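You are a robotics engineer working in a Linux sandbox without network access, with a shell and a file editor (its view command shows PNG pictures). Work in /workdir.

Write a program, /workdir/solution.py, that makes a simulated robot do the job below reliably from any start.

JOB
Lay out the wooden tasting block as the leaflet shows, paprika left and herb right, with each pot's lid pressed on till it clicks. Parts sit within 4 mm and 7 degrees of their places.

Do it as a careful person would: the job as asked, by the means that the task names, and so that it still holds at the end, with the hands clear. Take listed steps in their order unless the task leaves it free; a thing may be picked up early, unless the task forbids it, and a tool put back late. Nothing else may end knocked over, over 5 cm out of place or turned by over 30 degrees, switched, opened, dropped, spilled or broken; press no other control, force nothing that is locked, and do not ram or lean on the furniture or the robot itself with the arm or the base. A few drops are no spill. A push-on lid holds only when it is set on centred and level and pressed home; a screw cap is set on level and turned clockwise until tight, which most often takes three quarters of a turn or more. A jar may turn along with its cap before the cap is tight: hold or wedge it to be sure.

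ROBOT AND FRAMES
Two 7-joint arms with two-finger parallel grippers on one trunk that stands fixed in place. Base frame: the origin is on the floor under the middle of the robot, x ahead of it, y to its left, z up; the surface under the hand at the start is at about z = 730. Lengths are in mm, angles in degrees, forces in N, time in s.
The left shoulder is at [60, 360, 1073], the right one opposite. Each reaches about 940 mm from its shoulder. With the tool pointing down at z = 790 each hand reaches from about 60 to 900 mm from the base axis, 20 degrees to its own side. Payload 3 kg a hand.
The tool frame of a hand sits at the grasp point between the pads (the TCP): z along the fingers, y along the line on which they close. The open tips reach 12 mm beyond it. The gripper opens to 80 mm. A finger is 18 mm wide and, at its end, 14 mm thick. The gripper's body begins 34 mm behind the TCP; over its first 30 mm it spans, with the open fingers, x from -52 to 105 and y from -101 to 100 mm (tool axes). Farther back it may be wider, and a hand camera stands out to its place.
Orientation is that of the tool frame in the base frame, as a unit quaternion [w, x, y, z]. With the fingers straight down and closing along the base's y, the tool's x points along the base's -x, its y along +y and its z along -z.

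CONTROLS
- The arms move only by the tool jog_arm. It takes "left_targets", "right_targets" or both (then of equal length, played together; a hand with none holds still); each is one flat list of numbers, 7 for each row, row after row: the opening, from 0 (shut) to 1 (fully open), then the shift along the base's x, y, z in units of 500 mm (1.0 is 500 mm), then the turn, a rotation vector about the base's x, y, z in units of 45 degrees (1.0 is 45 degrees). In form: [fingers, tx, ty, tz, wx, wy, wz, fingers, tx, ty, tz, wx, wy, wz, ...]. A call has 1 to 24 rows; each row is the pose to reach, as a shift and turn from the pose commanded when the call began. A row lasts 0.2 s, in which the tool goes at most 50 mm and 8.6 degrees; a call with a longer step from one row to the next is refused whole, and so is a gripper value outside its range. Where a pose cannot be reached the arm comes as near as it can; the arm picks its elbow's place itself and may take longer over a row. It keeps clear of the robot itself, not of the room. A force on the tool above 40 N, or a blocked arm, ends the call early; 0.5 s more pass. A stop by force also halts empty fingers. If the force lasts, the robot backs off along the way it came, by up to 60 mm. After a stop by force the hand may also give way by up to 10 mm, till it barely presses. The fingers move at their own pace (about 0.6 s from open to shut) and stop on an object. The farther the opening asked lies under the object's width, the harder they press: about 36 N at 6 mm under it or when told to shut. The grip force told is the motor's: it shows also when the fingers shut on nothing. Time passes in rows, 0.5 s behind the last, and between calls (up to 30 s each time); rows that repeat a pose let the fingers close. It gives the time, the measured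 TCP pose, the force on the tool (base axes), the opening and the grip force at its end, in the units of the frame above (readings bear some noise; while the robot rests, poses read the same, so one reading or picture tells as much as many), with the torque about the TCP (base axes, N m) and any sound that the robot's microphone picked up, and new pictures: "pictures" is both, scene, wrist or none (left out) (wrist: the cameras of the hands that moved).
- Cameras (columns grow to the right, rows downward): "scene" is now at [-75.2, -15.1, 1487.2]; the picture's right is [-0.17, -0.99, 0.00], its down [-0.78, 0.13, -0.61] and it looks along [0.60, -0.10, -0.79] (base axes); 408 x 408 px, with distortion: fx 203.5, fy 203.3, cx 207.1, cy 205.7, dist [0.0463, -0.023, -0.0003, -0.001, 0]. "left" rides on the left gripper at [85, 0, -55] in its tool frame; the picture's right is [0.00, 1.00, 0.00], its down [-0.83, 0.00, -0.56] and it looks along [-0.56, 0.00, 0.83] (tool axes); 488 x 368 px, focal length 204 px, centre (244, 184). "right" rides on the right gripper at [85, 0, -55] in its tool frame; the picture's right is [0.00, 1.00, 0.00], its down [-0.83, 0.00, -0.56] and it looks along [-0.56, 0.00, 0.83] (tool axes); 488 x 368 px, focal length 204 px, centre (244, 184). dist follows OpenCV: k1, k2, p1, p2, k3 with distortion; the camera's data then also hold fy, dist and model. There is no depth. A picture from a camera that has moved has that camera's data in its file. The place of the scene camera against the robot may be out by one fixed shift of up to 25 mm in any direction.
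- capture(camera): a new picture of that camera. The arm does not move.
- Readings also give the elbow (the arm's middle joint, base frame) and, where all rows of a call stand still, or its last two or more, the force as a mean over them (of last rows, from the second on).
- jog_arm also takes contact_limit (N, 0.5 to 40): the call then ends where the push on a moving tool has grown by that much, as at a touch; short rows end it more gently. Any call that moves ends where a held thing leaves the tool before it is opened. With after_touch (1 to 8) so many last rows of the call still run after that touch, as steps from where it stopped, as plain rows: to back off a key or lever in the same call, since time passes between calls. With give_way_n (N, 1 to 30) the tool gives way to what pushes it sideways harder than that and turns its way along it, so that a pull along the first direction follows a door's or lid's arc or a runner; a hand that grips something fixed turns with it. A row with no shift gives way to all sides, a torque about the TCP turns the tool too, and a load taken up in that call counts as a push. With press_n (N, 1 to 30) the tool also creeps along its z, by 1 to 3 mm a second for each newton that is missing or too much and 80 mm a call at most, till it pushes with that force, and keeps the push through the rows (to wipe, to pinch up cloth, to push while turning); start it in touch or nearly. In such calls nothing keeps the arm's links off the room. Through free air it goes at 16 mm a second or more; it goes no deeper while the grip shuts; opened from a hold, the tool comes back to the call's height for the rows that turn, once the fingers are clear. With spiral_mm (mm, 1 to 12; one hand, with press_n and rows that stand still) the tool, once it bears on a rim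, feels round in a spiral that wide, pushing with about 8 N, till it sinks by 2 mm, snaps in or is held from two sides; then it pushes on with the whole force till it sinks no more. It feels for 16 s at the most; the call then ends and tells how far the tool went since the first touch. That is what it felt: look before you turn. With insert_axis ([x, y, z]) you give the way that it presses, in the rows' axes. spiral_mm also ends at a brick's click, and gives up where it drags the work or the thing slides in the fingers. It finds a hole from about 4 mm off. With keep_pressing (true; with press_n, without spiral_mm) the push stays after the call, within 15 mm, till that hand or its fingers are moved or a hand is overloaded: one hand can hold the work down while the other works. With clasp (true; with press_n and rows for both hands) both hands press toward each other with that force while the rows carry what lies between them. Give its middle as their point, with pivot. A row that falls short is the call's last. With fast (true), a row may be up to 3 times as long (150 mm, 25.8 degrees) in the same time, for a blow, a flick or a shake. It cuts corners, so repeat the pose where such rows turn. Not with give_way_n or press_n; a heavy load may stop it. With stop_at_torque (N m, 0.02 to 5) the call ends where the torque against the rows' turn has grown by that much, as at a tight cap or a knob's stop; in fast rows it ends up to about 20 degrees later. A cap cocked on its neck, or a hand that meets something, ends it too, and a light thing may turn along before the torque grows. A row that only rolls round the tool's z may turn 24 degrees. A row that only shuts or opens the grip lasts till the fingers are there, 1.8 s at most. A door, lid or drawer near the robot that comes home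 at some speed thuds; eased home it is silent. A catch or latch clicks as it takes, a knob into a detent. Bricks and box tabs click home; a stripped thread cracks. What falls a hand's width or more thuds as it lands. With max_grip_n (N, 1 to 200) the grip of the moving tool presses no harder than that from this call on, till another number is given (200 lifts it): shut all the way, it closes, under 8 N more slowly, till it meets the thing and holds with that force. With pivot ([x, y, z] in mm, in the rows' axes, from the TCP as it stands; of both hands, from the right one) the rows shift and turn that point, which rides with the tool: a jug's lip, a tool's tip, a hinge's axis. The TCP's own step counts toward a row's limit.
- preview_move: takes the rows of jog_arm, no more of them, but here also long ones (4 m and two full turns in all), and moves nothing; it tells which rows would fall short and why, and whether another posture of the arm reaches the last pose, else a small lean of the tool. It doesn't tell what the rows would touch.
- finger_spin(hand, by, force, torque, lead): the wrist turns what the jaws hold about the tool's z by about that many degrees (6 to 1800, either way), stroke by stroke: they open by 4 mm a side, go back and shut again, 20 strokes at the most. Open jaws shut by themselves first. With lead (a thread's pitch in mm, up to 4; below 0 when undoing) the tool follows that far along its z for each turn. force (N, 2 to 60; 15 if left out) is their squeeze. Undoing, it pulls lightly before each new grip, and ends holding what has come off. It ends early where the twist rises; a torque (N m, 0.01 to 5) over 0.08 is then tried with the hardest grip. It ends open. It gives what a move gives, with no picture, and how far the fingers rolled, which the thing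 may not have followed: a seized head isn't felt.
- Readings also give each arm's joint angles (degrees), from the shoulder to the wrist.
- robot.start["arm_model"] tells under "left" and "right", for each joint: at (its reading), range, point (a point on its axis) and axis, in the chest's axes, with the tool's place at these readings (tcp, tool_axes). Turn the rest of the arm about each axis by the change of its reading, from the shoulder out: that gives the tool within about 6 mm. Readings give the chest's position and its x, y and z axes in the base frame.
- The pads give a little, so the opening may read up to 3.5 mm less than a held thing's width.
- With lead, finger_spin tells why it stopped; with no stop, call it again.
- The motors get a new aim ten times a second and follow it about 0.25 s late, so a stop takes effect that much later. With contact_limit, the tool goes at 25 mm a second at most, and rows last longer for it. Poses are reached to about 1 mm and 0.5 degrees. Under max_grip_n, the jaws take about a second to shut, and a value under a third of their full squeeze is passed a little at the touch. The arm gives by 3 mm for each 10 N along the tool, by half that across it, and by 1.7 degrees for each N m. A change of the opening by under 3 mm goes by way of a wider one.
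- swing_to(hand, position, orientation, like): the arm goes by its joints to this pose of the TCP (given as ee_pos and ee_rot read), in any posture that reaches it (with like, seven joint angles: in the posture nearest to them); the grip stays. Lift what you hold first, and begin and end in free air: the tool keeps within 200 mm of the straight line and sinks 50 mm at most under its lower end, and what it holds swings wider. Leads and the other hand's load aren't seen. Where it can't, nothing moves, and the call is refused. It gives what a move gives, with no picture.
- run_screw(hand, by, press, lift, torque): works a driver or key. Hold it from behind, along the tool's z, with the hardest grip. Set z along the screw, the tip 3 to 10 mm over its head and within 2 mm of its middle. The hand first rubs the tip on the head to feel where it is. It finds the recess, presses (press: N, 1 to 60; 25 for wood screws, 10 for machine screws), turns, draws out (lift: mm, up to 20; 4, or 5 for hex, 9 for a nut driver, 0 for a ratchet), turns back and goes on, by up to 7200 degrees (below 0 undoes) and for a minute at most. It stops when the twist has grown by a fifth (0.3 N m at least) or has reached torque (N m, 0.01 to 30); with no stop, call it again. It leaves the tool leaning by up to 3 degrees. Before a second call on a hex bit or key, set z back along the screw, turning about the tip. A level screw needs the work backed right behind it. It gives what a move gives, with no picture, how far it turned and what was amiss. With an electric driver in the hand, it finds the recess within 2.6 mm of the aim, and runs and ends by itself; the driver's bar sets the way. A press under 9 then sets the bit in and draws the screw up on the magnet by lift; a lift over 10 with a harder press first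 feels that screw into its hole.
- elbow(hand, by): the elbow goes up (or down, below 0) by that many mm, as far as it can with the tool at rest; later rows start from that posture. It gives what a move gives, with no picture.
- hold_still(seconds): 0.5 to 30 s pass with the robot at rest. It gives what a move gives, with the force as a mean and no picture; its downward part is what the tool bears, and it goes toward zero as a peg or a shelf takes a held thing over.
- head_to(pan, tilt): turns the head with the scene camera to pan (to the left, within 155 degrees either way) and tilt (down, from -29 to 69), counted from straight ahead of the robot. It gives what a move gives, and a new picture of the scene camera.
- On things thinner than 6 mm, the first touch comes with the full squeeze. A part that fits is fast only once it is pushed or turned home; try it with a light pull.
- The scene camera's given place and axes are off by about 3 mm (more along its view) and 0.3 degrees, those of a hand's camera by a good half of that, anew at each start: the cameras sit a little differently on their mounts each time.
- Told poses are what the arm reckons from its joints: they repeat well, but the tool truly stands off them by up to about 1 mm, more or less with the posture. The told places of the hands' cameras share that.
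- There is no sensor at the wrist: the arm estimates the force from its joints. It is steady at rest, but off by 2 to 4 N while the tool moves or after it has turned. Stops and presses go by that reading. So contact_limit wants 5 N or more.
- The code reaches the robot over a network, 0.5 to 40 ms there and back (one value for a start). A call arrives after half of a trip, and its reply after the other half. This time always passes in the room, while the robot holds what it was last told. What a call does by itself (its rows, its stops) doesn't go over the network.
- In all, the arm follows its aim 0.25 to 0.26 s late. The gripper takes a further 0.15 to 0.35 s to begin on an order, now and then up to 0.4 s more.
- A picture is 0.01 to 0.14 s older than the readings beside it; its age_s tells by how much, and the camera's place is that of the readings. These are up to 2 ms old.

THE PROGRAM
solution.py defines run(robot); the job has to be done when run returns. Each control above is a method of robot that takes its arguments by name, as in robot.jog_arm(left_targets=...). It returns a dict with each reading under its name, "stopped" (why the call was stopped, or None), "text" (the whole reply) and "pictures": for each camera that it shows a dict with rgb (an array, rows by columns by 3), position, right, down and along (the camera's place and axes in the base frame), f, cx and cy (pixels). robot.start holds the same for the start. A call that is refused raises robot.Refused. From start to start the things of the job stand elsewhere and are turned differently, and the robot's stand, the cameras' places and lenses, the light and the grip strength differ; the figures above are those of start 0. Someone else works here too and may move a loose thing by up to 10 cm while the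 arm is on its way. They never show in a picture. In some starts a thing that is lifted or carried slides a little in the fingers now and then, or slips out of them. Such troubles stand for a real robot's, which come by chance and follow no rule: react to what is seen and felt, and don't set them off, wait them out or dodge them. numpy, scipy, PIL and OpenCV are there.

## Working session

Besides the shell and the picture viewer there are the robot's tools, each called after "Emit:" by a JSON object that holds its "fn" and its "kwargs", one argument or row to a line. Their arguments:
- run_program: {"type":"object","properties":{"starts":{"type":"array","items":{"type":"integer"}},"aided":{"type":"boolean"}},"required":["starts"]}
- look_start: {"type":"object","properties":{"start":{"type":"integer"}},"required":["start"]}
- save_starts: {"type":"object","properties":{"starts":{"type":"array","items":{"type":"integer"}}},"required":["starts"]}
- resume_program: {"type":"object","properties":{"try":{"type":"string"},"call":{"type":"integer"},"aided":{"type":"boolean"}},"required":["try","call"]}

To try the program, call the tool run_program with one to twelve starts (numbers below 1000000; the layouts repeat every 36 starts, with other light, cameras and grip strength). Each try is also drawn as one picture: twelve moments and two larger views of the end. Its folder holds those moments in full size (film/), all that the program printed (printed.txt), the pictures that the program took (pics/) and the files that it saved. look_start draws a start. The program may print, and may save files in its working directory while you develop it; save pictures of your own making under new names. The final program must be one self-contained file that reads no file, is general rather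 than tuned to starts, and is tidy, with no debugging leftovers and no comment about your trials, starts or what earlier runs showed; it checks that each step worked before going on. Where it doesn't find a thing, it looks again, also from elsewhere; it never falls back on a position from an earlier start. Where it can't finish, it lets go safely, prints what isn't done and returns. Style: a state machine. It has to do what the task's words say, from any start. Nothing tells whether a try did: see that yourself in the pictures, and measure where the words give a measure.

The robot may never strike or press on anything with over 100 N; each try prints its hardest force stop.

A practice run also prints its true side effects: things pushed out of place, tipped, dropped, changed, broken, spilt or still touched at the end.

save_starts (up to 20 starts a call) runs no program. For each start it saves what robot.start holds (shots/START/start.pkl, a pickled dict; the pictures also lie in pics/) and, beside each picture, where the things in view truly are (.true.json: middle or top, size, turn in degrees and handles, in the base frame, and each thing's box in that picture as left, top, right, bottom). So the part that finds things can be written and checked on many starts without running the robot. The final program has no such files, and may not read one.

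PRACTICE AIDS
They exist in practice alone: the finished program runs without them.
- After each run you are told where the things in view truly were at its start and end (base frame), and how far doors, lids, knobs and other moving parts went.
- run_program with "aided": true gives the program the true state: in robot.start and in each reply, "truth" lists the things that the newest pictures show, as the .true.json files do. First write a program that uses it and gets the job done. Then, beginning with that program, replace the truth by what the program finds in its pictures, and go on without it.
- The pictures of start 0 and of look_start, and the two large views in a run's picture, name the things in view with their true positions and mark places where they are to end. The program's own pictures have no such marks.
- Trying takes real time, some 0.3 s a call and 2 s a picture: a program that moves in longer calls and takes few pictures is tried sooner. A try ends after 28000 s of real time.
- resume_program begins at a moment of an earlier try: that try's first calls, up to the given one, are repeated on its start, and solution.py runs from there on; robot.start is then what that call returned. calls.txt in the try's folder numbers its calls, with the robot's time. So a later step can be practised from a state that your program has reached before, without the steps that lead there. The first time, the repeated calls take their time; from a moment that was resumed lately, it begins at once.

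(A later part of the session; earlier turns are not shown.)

```bash
cd /workdir; ls; ls src tmp; wc -l src/*; cat tmp/mk.sh; cat tmp/dev.py; cat tmp/drop.py; cat tmp/nn.sh
```

```text
pics
runs
shots
solution.py
src
start0
tmp
src:
a_geometry.py
b_motion.py
c_plan.py
d_vision.py
e_scene.py
f_job.py

tmp:
aided1.py
an.py
build.py
c_019_start19.pkl
c_019_start3.pkl
c_019_start4.pkl
c_019_start6.pkl
c_019_start7.pkl
c_019_start8.pkl
ca.py
cal0.py
cl.py
col.py
d1.py
d2.py
d3.py
d4.py
d5.py
d6.py
d7.py
d8.py
dev.py
drop.py
e1.py
e2.py
e3.py
e4.py
ed.py
ev.py
f0.py
geo.py
ikfit.py
lib.py
m.py
mk.sh
mounts.pkl
mv.py
nn.sh
o1.txt
o2.txt
off.py
p0.py
p1.py
p2.py
p3.py
p4.py
p5.py
probe.py
q1.py
q2.pkl
q2.py
r1.py
r2.py
r3.py
rv.py
s0_left.png
s0_right.png
scenes0.png
scenes1.png
scenes2.png
src_v1
src_v2
st.py
st2.py
sv.py
t1.py
t2.py
t3.py
t4.py
t5.py
t6.py
t7.py
t8.py
t9.py
truth.py
v.png
v.py
w.png
w1.py
zoom.py
  282 src/a_geometry.py
  186 src/b_motion.py
  295 src/c_plan.py
  401 src/d_vision.py
  244 src/e_scene.py
  401 src/f_job.py
 1809 total
cd /workdir && python3 tmp/build.py src/a_geometry.py src/b_motion.py src/d_vision.py src/e_scene.py src/c_plan.py src/f_job.py $1 && python3 -c "import solution" && wc -l solution.py; rm -rf /workdir/__pycache__
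import pickle, time, traceback
LOG, CALLS, NOTES = [], [], []
CUR = {'state': '', 'job': None}
def note(*a):
    j = CUR['job']
    NOTES.append('%6.1f #%d ' % (j.body.reading['time_s'], len(CALLS)) + ' '.join(str(x) for x in a))
def fmt(p):
    return '(%.1f %.1f %.1f y%.1f l%.1f)' % (*p[:3, 3], yaw_of(p), lean_of(p))
class Proxy:
    def __init__(s, r): s._r = r; s.start = r.start; s.Refused = r.Refused
    def __getattr__(s, n):
        f = getattr(s._r, n)
        def g(**k):
            r = f(**k); CALLS.append((n, k, {a: b for a, b in r.items() if a not in ('pictures', 'truth')}))
            if n == 'capture':
                P = dict(r['pictures'][k['camera']]); j = CUR['job']
                P['tag'] = CUR['state']; P['truth'] = r.get('truth'); P['t'] = j.body.reading['time_s']; P['call'] = len(CALLS)
                if k['camera'] != 'scene':
                    arm = j.body.arms[k['camera']]
                    P['ee'] = arm.pose[:3, 3]; P['R'] = arm.pose[:3, :3]; P['opening'] = arm.opening; P['hand'] = arm.name; P['mount'] = arm.mount; P['bias'] = arm.bias
                    P['things'] = [(t.kind, t.flavour, t.pose, t.lost, t.held, j.scene.things.index(t.carrier) if t.carrier in j.scene.things else None) for t in j.scene.things]
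                LOG.append(P)
            if r.get('heard'): note('  HEARD', r['heard'])
            if r.get('stopped') and 'as much as was asked' not in r['stopped']: note('  STOPPED', r['stopped'])
            return r
        return g
def _wrap_state(name):
    f = getattr(Job, name)
    def g(self):
        t = self.transfer
        CUR['state'] = name + (' %s' % t.part if t and t.part and name not in ('choose', 'inspect', 'seek', 'finish') else '')
        note(CUR['state'].upper(), 'pic', len(LOG))
        try: r = f(self)
        except Setback as e:
            note('  SETBACK', e); raise
        if name in ('choose', 'divert') and r.name in ('APPROACH', 'CARRY'):
            t = self.transfer
            note('  plan', t.part, t.arm.name, 'cost %.0f' % t.cost, 'tilt %.0f' % tool_angles(t.take)[1], 'from', fmt(t.part.pose), 'to', t.place.carrier, fmt(t.place.pose), 'spin %.0f' % t.spin, '' if t.grasp.plain else 'PINCH w%.0f at %s' % (t.grasp.width, t.grasp.pose[:3, 3].round()))
        if name == 'take_over':
            t = self.transfer; note('  taken', t.arm.name, t.grasp.plain, t.grasp.pose[:3, 3].round(), 'op', t.arm.opening, self.partner.arm.opening, 'F', self.body.reading[t.arm.name + '_wrist_force'])
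        if name == 'grasp': note('  held op', self.transfer.arm.opening)
        if name == 'calibrate':
            for a in self.arms: note('  mount', a.name, np.round(a.bias[:3, 3], 1), np.round(a.mount[:3, 3], 2), np.round(rotation_between(np.eye(4), a.mount), 2))
        if name in ('take_stock', 'seek'):
            for t in self.scene.things:
                if name == 'take_stock' and t.carrier is None or t.lost or t.astray: note('   ', t, fmt(t.pose), 'LOST' * bool(t.lost))
        return r
    setattr(Job, name, g)
for _s in State:
    if _s.name != 'DONE': _wrap_state(_s.name.lower())
_try_at = Scene.try_at
def _ta(self, thing, pose, views):
    r = _try_at(self, thing, pose, views)
    if not CUR['state'].startswith(('survey', 'take_stock')):
        d = inverse(pose) @ r[0].pose
        note('    fit', thing, len(views), 'n%d s%.2f l%.2f d%.2f a%.2f' % (r[0].count, r[0].support, r[0].last_support, r[0].doubt, r[1]), 'move %.1f %.1f %.2f' % (d[0, 3], d[1, 3], yaw_of(d)), fmt(r[0].pose))
    return r
Scene.try_at = _ta
_search = Silhouettes.search
def _ss(self, area, likely):
    r = _search(self, area, likely); note('    silhouette', self.kind, len(self.views), 'q%.2f' % r[1], fmt(r[0]), 'seat' * any(r[0] is p for p in likely)); return r
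Silhouettes.search = _ss
_confirm = Scene.confirm
def _cf(self, thing, views):
    r = _confirm(self, thing, views)
    if thing.kind in THIN: note('    confirm', thing, r, '%.2f' % self.share(thing, views))
    return r
Scene.confirm = _cf
_touch = Arm.touch
def _tc(self, goal, force, step=2.5):
    r = _touch(self, goal, force, step); note('    touch', force, 'left %.1f' % r, 'op', self.opening); return r
Arm.touch = _tc
def run(robot):
    t0 = time.process_time()
    job = Job(Proxy(robot)); CUR['job'] = job
    try: job.run()
    except Exception:
        print(traceback.format_exc()[-900:])
    finally:
        note('END cpu %.0f' % (time.process_time() - t0))
        open('notes.txt', 'w').write('\n'.join(NOTES) + '\n')
        pickle.dump(LOG, open('log.pkl', 'wb')); pickle.dump(CALLS, open('calls.pkl', 'wb'))
import pickle, time, traceback
LOG, CALLS, NOTES = [], [], []
CUR = {'state': '', 'job': None}
def note(*a):
    j = CUR['job']
    NOTES.append('%6.1f #%d ' % (j.body.reading['time_s'], len(CALLS)) + ' '.join(str(x) for x in a))
def fmt(p):
    return '(%.1f %.1f %.1f y%.1f l%.1f)' % (*p[:3, 3], yaw_of(p), lean_of(p))
class Proxy:
    def __init__(s, r): s._r = r; s.start = r.start; s.Refused = r.Refused
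    def __getattr__(s, n):
        f = getattr(s._r, n)
        def g(**k):
            r = f(**k); CALLS.append((n, k, {a: b for a, b in r.items() if a not in ('pictures', 'truth')}))
            if n == 'capture':
                P = dict(r['pictures'][k['camera']]); j = CUR['job']
                P['tag'] = CUR['state']; P['truth'] = r.get('truth'); P['t'] = j.body.reading['time_s']; P['call'] = len(CALLS)
                if k['camera'] != 'scene':
                    arm = j.body.arms[k['camera']]
                    P['ee'] = arm.pose[:3, 3]; P['R'] = arm.pose[:3, :3]; P['opening'] = arm.opening; P['hand'] = arm.name; P['mount'] = arm.mount; P['bias'] = arm.bias
                    P['things'] = [(t.kind, t.flavour, t.pose, t.lost, t.held, j.scene.things.index(t.carrier) if t.carrier in j.scene.things else None) for t in j.scene.things]
                LOG.append(P)
            if r.get('heard'): note('  HEARD', r['heard'])
            if r.get('stopped') and 'as much as was asked' not in r['stopped']: note('  STOPPED', r['stopped'])
            return r
        return g
def _wrap_state(name):
    f = getattr(Job, name)
    def g(self):
        t = self.transfer
        CUR['state'] = name + (' %s' % t.part if t and t.part and name not in ('choose', 'inspect', 'seek', 'finish') else '')
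        note(CUR['state'].upper(), 'pic', len(LOG))
        try: r = f(self)
        except Setback as e:
            note('  SETBACK', e); raise
        if name in ('choose', 'divert') and r.name in ('APPROACH', 'CARRY'):
            t = self.transfer
            note('  plan', t.part, t.arm.name, 'cost %.0f' % t.cost, 'tilt %.0f' % tool_angles(t.take)[1], 'from', fmt(t.part.pose), 'to', t.place.carrier, fmt(t.place.pose), 'spin %.0f' % t.spin, '' if t.grasp.plain else 'PINCH w%.0f at %s' % (t.grasp.width, t.grasp.pose[:3, 3].round()))
        if name == 'take_over':
            t = self.transfer; note('  taken', t.arm.name, t.grasp.plain, t.grasp.pose[:3, 3].round(), 'op', t.arm.opening, self.partner.arm.opening, 'F', self.body.reading[t.arm.name + '_wrist_force'])
        if name == 'grasp': note('  held op', self.transfer.arm.opening)
        if name == 'calibrate':
            for a in self.arms: note('  mount', a.name, np.round(a.bias[:3, 3], 1), np.round(a.mount[:3, 3], 2), np.round(rotation_between(np.eye(4), a.mount), 2))
        if name in ('take_stock', 'seek'):
            for t in self.scene.things:
                if name == 'take_stock' and t.carrier is None or t.lost or t.astray: note('   ', t, fmt(t.pose), 'LOST' * bool(t.lost))
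        return r
    setattr(Job, name, g)
for _s in State:
    if _s.name != 'DONE': _wrap_state(_s.name.lower())
_try_at = Scene.try_at
def _ta(self, thing, pose, views):
    r = _try_at(self, thing, pose, views)
    if not CUR['state'].startswith(('survey', 'take_stock')):
        d = inverse(pose) @ r[0].pose
        note('    fit', thing, len(views), 'n%d s%.2f l%.2f d%.2f a%.2f' % (r[0].count, r[0].support, r[0].last_support, r[0].doubt, r[1]), 'move %.1f %.1f %.2f' % (d[0, 3], d[1, 3], yaw_of(d)), fmt(r[0].pose))
    return r
Scene.try_at = _ta
_search = Silhouettes.search
def _ss(self, area, likely):
    r = _search(self, area, likely); note('    silhouette', self.kind, len(self.views), 'q%.2f' % r[1], fmt(r[0]), 'seat' * any(r[0] is p for p in likely)); return r
Silhouettes.search = _ss
_confirm = Scene.confirm
def _cf(self, thing, views):
    r = _confirm(self, thing, views)
    if thing.kind in THIN: note('    confirm', thing, r, '%.2f' % self.share(thing, views))
    return r
Scene.confirm = _cf
_touch = Arm.touch
def _tc(self, goal, force, step=2.5):
    r = _touch(self, goal, force, step); note('    touch', force, 'left %.1f' % r, 'op', self.opening); return r
Arm.touch = _tc
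def run(robot):
    t0 = time.process_time()
    job = Job(Proxy(robot)); CUR['job'] = job
    try: job.run()
    except Exception:
        print(traceback.format_exc()[-900:])
    finally:
        note('END cpu %.0f' % (time.process_time() - t0))
        open('notes.txt', 'w').write('\n'.join(NOTES) + '\n')
        pickle.dump(LOG, open('log.pkl', 'wb')); pickle.dump(CALLS, open('calls.pkl', 'wb'))
_carry = Job.carry
def _dc(self):
    t = self.transfer; arm, part = t.arm, t.part
    if not hasattr(self, 'rng'):
        self.rng = np.random.default_rng(int(abs(self.scene.block.pose[0, 3] * 1000))); self.n = self.rng.integers(EVERY); self.seen = set()
    if part in self.seen: return _carry(self)
    self.seen.add(part); self.n += 1
    if part.kind in KINDS and self.n % EVERY == 0:
        f = self.rng.choice([0, 0, self.rng.uniform(0.1, 0.5), self.rng.uniform(0.5, 1.0)])
        way = arm.route(arm.above(t.put))
        if f: arm.travel(way[int(f * 7.99)][0])
        arm.asked_opening = t.grasp.open_to_take
        d = np.r_[self.rng.normal(0, 8, 2), 10]
        arm.jog([shift(*(d * k)) @ arm.aim for k in (1, 2, 3)])
        note('DROP', part, 'f %.2f' % f, 'pic', len(LOG))
        arm.set_opening(0.0)
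        if self.rng.random() < 0.6: raise Setback('practice drop of the %s' % part)
    return _carry(self)
Job.carry = _dc
EVERY, KINDS = 1, ('pot', 'lid', 'spoon')
#!/bin/sh
# usage: nn.sh run from to
awk -v a=$2 -v b=$3 '$1+0>=a && $1+0<=b' /workdir/runs/$1/notes.txt | grep -v -E "  fit |APPROACH|CHOOSE|RECOVER|RELEASE|confirm .* True|INSERT|CARRY|WITHDRAW|DIVERT|GRASP " | cut -c1-${4:-135}
```

```bash
cd /workdir; cat src/f_job.py
```

```text
from c_plan import *


# ---------------------------------------------------------------------------------------------- the job

class State(Enum):
    WAKE = auto()
    SURVEY = auto()
    CALIBRATE = auto()
    TAKE_STOCK = auto()
    CHOOSE = auto()
    SEEK = auto()
    APPROACH = auto()
    GRASP = auto()
    CARRY = auto()
    INSERT = auto()
    PRESS_LID = auto()
    DIVERT = auto()
    OFFER = auto()
    TAKE_OVER = auto()
    WITHDRAW = auto()
    RELEASE = auto()
    INSPECT = auto()
    RECOVER = auto()
    FINISH = auto()
    DONE = auto()


# Rounds of views over the whole table: the hand, and its place and yaw.
SURVEYS = [[("left", (620, 140, 1000), 0), ("right", (620, -130, 1000), 0), ("right", (620, -380, 1000), 0)],
           [("left", (580, 230, 980), -25), ("left", (620, 0, 980), 0), ("right", (620, -250, 980), 0),
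            ("right", (580, -470, 980), 25)],
           [("left", (520, 150, 1040), 10), ("left", (660, 60, 960), -30), ("right", (660, -260, 960), 30),
            ("right", (520, -350, 1040), -10)]]
# Offsets at which a part is tried over its opening, one after the other.
OFFSETS = [(0, 0), (3.5, 3.5), (0, 0), (0, 1.6), (0, -1.6), (1.4, 0), (-1.4, 0), (0, 3.2), (0, -3.2), (2.8, 0), (-2.8, 0)]
MOST_TRIES, MOST_SEARCHES, MOST_SETBACKS = 12, 3, 20


class Job:
    """The state machine. Each state is a method that takes one step, checks it and gives the next state."""

    def __init__(self, robot):
        self.body = Body(robot)
        self.arms = list(self.body.arms.values())
        self.scene = Scene()
        self.views, self.places, self.seats = [], [], []
        self.transfer = self.partner = None
        self.visits, self.searches, self.tries = Counter(), Counter(), Counter()

    def run(self):
        state = State.WAKE
        while state is not State.DONE:
            self.visits[state] += 1
            try:
                state = getattr(self, state.name.lower())()
            except Setback as setback:
                print(f"{state.name}: {setback}")
                state = State.RECOVER if self.visits[State.RECOVER] < MOST_SETBACKS + 5 else State.DONE
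        self.report()

    # ------------------------------------------------------------------------------------------ looking

    def use(self, arm):
        """Only one arm is over the table at a time."""
        for other in self.arms:
            if other is not arm and not other.parked:
                other.travel(other.parking)

    def look(self, arm):
        picture = self.body.call("capture", camera=arm.name)["pictures"][arm.name]
        low, high, fingers = gripper_boxes(arm.opening)
        solids = [(arm.pose, a - 1, b + 1) for a, b in zip(low[:fingers + 1], high[:fingers + 1])]
        return View(picture, arm, solids + (self.held.solids if self.held else []))

    def look_from(self, stations):
        views = []
        for arm, pose in stations:
            self.use(arm)
            arm.travel(pose)
            views.append(self.look(arm))
        return views

    def look_around(self, thing, arm=None):
        """Three views of a thing, from the hand that holds a part, or else from the nearer one."""
        target = thing.middle
        nearer = max(self.arms, key=lambda arm: arm.kinematics.spare_reach(tool_pose(target[:3, 3])) - 60 * arm.parked)
        arm = self.held.carrier if self.held else arm or nearer
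        return self.look_from([(arm, pose) for pose in arm.vantages(target)])

    def look_over_table(self, round_number):
        stations = [(self.body.arms[name], tool_pose(position, yaw, -15))
                    for name, position, yaw in SURVEYS[round_number % len(SURVEYS)]]
        return self.look_from([(arm, pose) for arm, pose in stations if not self.held or arm is self.held.carrier])

    # ------------------------------------------------------------------------------------------ what is where

    @property
    def held(self):
        return next((thing for thing in self.scene.things if thing.held), None)

    def occupant(self, place):
        return next((part for part in self.scene.others() if part.kind == place.kind
                     and part.carrier is place.carrier and distance(part.pose, place.pose) < 4), None)

    def is_done(self, place):
        part = self.occupant(place)
        return part is not None and (part.kind != "lid" or part.clicked)

    def spare_parts(self, place):
        placed = [self.occupant(other) for other in self.places if self.is_done(other)]
        return [part for part in self.scene.others(*placed) if place.takes(part) and self.tries[part] < MOST_TRIES]

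    def vacancies(self, part):
        """The empty places that take a part: those of the leaflet, and the holders' seats."""
        return [place for place in self.places + self.seats if place.takes(part) and not self.occupant(place)]

    def missing(self):
        return [thing for thing in self.scene.things if thing.lost and self.searches[thing] < MOST_SEARCHES]

    # ------------------------------------------------------------------------------------------ getting ready

    def wake(self):
        for arm in self.arms:
            arm.set_opening(80.0)
            arm.unfold()
            arm.travel(arm.parking)
        return State.SURVEY

    def survey(self):
        if self.visits[State.SURVEY] > 2 * len(SURVEYS):
            return State.FINISH
        self.views = self.look_over_table(self.visits[State.SURVEY] - 1)
        return State.CALIBRATE if self.scene.find_block(self.views) else State.SURVEY

    def calibrate(self):
        """Find how each hand's camera sits on its mount, from the block's edges seen from three sides.
        The left arm is then made to agree with the right one on where the block is."""
        block = self.scene.block
        for arm in reversed(self.arms):
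            views = self.look_around(block, arm)
            found = fit(block.looks, block.pose, views, (), ON_LEVEL + MOUNT_PLAY, reaches=(6, 4, 3, 1.5, 1.5))
            if found.support < 0.6:
                return State.SURVEY
            if arm.name == "right":
                block.set_pose(found.pose)
            bias = shift(*(block.pose - found.pose)[:3, 3])
            arm.correct(bias, found.mount)
            self.views = [view.remounted(found.mount, bias) if view.arm is arm else view for view in self.views]
        return State.TAKE_STOCK

    def take_stock(self):
        if not self.scene.take_stock(self.views):
            return State.SURVEY
        self.places = leaflet_places(self.scene)
        self.seats = [Place(part.kind, None, part.carrier, part.local) for part in self.scene.things if part.carrier]
        return State.CHOOSE

    # ------------------------------------------------------------------------------------------ one part

    def choose(self):
        """Plan for the leaflet's first place that is still open, with a part that is astray if there is one."""
        if self.missing():
            return State.SEEK
        for place in self.places:
            ready = place.carrier.carrier is not None if place.kind == "lid" else True
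            if ready and not (self.is_done(place) or place.carrier.lost or self.tries[place] >= MOST_TRIES):
                plans = [plan(self.scene, self.arms, part, place) for part in self.spare_parts(place)]
                plans = [transfer for transfer in plans if transfer.arm]
                if plans:
                    self.transfer = min(plans, key=lambda transfer: (not transfer.part.astray, transfer.cost))
                    self.tries[self.transfer.part] += 2
                    return State.APPROACH
        return State.INSPECT

    def seek(self):
        """Look for a lost thing near where it was, and then all over the table; one that is astray, from close by."""
        thing = self.missing()[0]
        vacancies = self.vacancies(thing)
        earlier = self.views[:3] if self.searches[thing] and thing.kind in THIN else []
        self.views = self.look_around(thing)
        if not self.scene.find_again(thing, self.views, vacancies, area_around(thing.pose, 170)):
            self.views = earlier + self.views + self.look_over_table(self.searches[thing])
            self.scene.find_again(thing, self.views, vacancies, TABLE_AREA)
        if thing.astray:
            self.scene.find_again(thing, self.look_around(thing), vacancies, area_around(thing.middle, 70))
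        again = thing.lost or self.visits[State.SEEK] > MOST_SETBACKS
        self.searches[thing] = self.searches[thing] + 1 if again else 0
        return State.SEEK if self.missing() else State.DIVERT if self.held else State.CHOOSE

    def watch(self, arm, goal, height, things):
        """Come down to a height over a goal, measuring some things on the way; tells whether they kept still."""
        poses, views = [thing.pose for thing in things], []
        arm.travel(arm.above(goal()))
        for lower in (False, True):
            if lower:
                arm.go(shift(z=height) @ goal(), 15)
            views.append(self.look(arm))
            for thing, pose in zip(things, poses):
                thing.lost = not self.scene.measure(thing, views)
                if thing.lost or distance(thing.pose, pose) > 6 or (
                        thing.kind not in ROUND and np.linalg.norm(rotation_between(thing.pose, pose)) > 3):
                    return False
        return True

    def approach(self):
        arm, part = self.transfer.arm, self.transfer.part
        self.use(arm)
        arm.set_opening(self.transfer.grasp.open_to_take)
        anchors = [] if part.astray else [part.carrier if part.kind in THIN else part]
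        return State.GRASP if self.watch(arm, lambda: lifted(self.transfer.take, 30), 15, anchors) else State.CHOOSE

    def close_on(self, transfer):
        """Feel the way to a part and close the fingers on it, gently where they meet its edges."""
        arm, part, grasp = transfer.arm, transfer.part, transfer.grasp
        arm.line(transfer.take, 4, contact_limit=8)
        if distance(arm.pose, transfer.take) > grasp.slack:
            raise Setback(f"the fingers did not get round the {part}")
        if not grasp.plain:
            transfer.grasp = replace(grasp, pose=inverse(part.pose) @ arm.pose)
        arm.set_opening(0.0, max_grip_n=15 if grasp.width > GRASP_WIDTH[part.kind] else 200)
        if not transfer.holding:
            raise Setback(f"the fingers did not close on the {part}")
        part.put_on(arm, inverse(transfer.grasp.pose))

    def grasp(self):
        arm, part = self.transfer.arm, self.transfer.part
        part.lost = True
        arm.go(lifted(self.transfer.take, 30), 8)
        self.close_on(self.transfer)
        part.lost = False
        arm.go(lifted(arm.aim, 25), 8)
        arm.rise(arm.TRAVEL_Z)
        return State.CARRY if self.transfer.grasp.plain else State.OFFER

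    def check_hold(self):
        if not self.transfer.holding:
            raise Setback(f"the {self.transfer.part} slipped out")

    def carry(self):
        arm, place = self.transfer.arm, self.transfer.place
        targets = {"pot": [self.scene.block], "board": []}.get(place.carrier.kind, [place.carrier])
        steady = self.watch(arm, lambda: self.transfer.put, place.depth + 24, targets)
        self.check_hold()
        if not steady:
            return State.SEEK if self.missing() else State.DIVERT
        return State.PRESS_LID if place.carrier.kind == "pot" else State.INSERT

    def insert(self):
        """Lower the part till it bears. It may have slid down in the fingers, so where it bears early, it is
        tried a little to the side as well: it is in when it goes much deeper than it does on the rim."""
        arm, place = self.transfer.arm, self.transfer.place
        lift, rim = place.depth + 24, 0.0
        for number, offset in enumerate(OFFSETS):
            put = place.pose @ shift(*offset) @ inverse(place.pose) @ self.transfer.put
            arm.go(shift(z=lift) @ put, 6)
            left = arm.touch(put, 8)
            if left < max(9, rim - 11) or not place.depth:
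                return State.RELEASE
            rim = max(rim, left)
            lift = rim + 5 + (place.depth if number == 0 else 0)
            arm.go(shift(z=lift) @ put, 5)
        self.tries[place] += MOST_TRIES // 2
        raise Setback(f"the {self.transfer.part} did not go in")

    def press_lid(self):
        """Set the lid on, let it find the rim if it sits high, and press harder and harder till it clicks."""
        arm, put, clicks = self.transfer.arm, self.transfer.put, self.body.clicks
        arm.go(shift(z=self.transfer.place.depth + 14) @ put, 6)
        if arm.touch(put, 8) > 3 and self.body.clicks == clicks:
            arm.jog([arm.aim] * 2, press_n=18, spiral_mm=4, insert_axis=[0, 0, -1])
        for force in (16, 22, 30):
            if self.body.clicks == clicks:
                arm.touch(arm.pose, force, step=1.0)
        if self.body.clicks == clicks:
            raise Setback(f"the {self.transfer.part} did not click")
        self.transfer.part.clicked = True
        return State.RELEASE

    def destinations(self):
        """Where the part in hand may go: to its place, else to a holder's seat, else down on the board."""
        part = self.held
        places = [self.transfer.place] + [seat for seat in self.vacancies(part) if seat in self.seats]
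        places += resting_places(self.scene, [self.transfer.arm], part)
        return [place for place in places if self.tries[place] < MOST_TRIES and not place.carrier.lost]

    def divert(self):
        """Plan anew with a part in the hand."""
        self.check_hold()
        self.tries[self.transfer.place] += 1
        if not self.transfer.grasp.plain:
            return State.OFFER
        transfer = plan_onward([self.transfer], self.destinations(), self.scene.obstacles())
        if transfer is None:
            return State.FINISH
        self.transfer = transfer
        return State.CARRY

    def offer(self):
        """A part that was picked up as it lay is held up for the other hand."""
        arm = self.transfer.arm
        other = next(other for other in self.arms if other is not arm)
        seats = [place for place in self.destinations() if place.depth]
        taking = plan_takeover(self.transfer, other, seats, self.scene.obstacles())
        if taking is None or self.tries[self.transfer.place] >= MOST_TRIES:
            return State.FINISH
        arm.travel(meeting_pose(self.transfer, taking) @ self.transfer.grasp.pose)
        self.check_hold()
        other.set_opening(taking.grasp.open_to_take)
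        other.travel(taking.take @ shift(z=-90))
        self.partner = taking
        return State.TAKE_OVER

    def take_over(self):
        self.partner.arm.go(self.partner.take @ shift(z=-35), 10)
        self.close_on(self.partner)
        self.transfer, self.partner = self.partner, self.transfer
        return State.WITHDRAW

    def withdraw(self):
        """Of the two hands that met, the one that is not to keep the part opens and leaves."""
        leaving, self.partner = self.partner, None
        leaving.arm.set_opening(leaving.grasp.open_to_take, max_grip_n=200)
        leaving.arm.go(leaving.arm.aim @ shift(z=-90), 10)
        self.use(self.transfer.arm)
        return State.DIVERT

    def release(self):
        arm, part, place = self.transfer.arm, self.transfer.part, self.transfer.place
        arm.set_opening(self.transfer.grasp.open_to_leave)
        part.put_on(*((place.carrier, place.local) if place.depth else (None, place.pose)))
        arm.go(shift(z=45) @ arm.aim, 10)
        views = [self.look(arm)]
        if place.depth:
            self.scene.measure(place.carrier.carrier or place.carrier, views)
        part.lost = not self.scene.confirm(part, views)
        arm.rise(arm.TRAVEL_Z)
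        return State.CHOOSE

    # ------------------------------------------------------------------------------------------ ending

    def recover(self):
        """After a setback: take the hand out of the way, and carry on from what it holds."""
        if not self.places:
            return State.WAKE if self.visits[State.RECOVER] < 4 else State.FINISH
        if self.partner:
            return State.WITHDRAW
        part = self.held
        if part and not self.transfer.holding:
            part.put_on(None, part.pose)
            part.lost = True
        for arm in self.arms:
            if not self.held and arm.asked_opening == 0:
                arm.set_opening(self.transfer.grasp.open_to_take, max_grip_n=200)
            if arm.aim[2, 3] < arm.TRAVEL_Z - 30:
                arm.go(lifted(arm.aim, 30), 10)
            arm.rise(arm.TRAVEL_Z, 10)
        if self.visits[State.RECOVER] > MOST_SETBACKS:
            return State.FINISH
        return State.DIVERT if self.held else State.CHOOSE

    def inspect(self):
        """Look the block over from three sides; whatever is not in its place is sought and put there."""
        if self.visits[State.INSPECT] > 3:
            return State.FINISH
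        block = self.scene.block
        views = self.look_around(block)
        block.lost = not self.scene.measure(block, views)
        parts = [part for part in map(self.occupant, self.places) if part and not block.lost]
        for part in parts:
            covered = any(other.carrier is part for other in parts)
            part.lost = not (covered or self.scene.confirm(part, views))
        return State.CHOOSE if self.missing() else State.FINISH

    def finish(self):
        """Set down what is still in a hand, and take both hands away."""
        part = self.held
        if part:
            arm = part.carrier
            for _ in range(4):
                if arm.line(shift(z=-65) @ arm.aim, 4, contact_limit=8)["stopped"]:
                    break
            arm.set_opening(self.transfer.grasp.open_to_leave)
            part.put_on(None, part.pose)
        for arm in self.arms:
            if not arm.parked:
                arm.travel(arm.parking)
        return State.DONE

    def report(self):
        undone = Counter(f"{place.flavour} {place.kind}" for place in self.places if not self.is_done(place))
        if not self.places:
            print("Not done: the set was not found complete, so nothing was laid out.")
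        elif undone:
            print("Not done:", ", ".join(f"{count} x {name}" for name, count in undone.items()))
        else:
            print("Done: every part is in its place, and both lids clicked.")


def run(robot):
    Job(robot).run()
```

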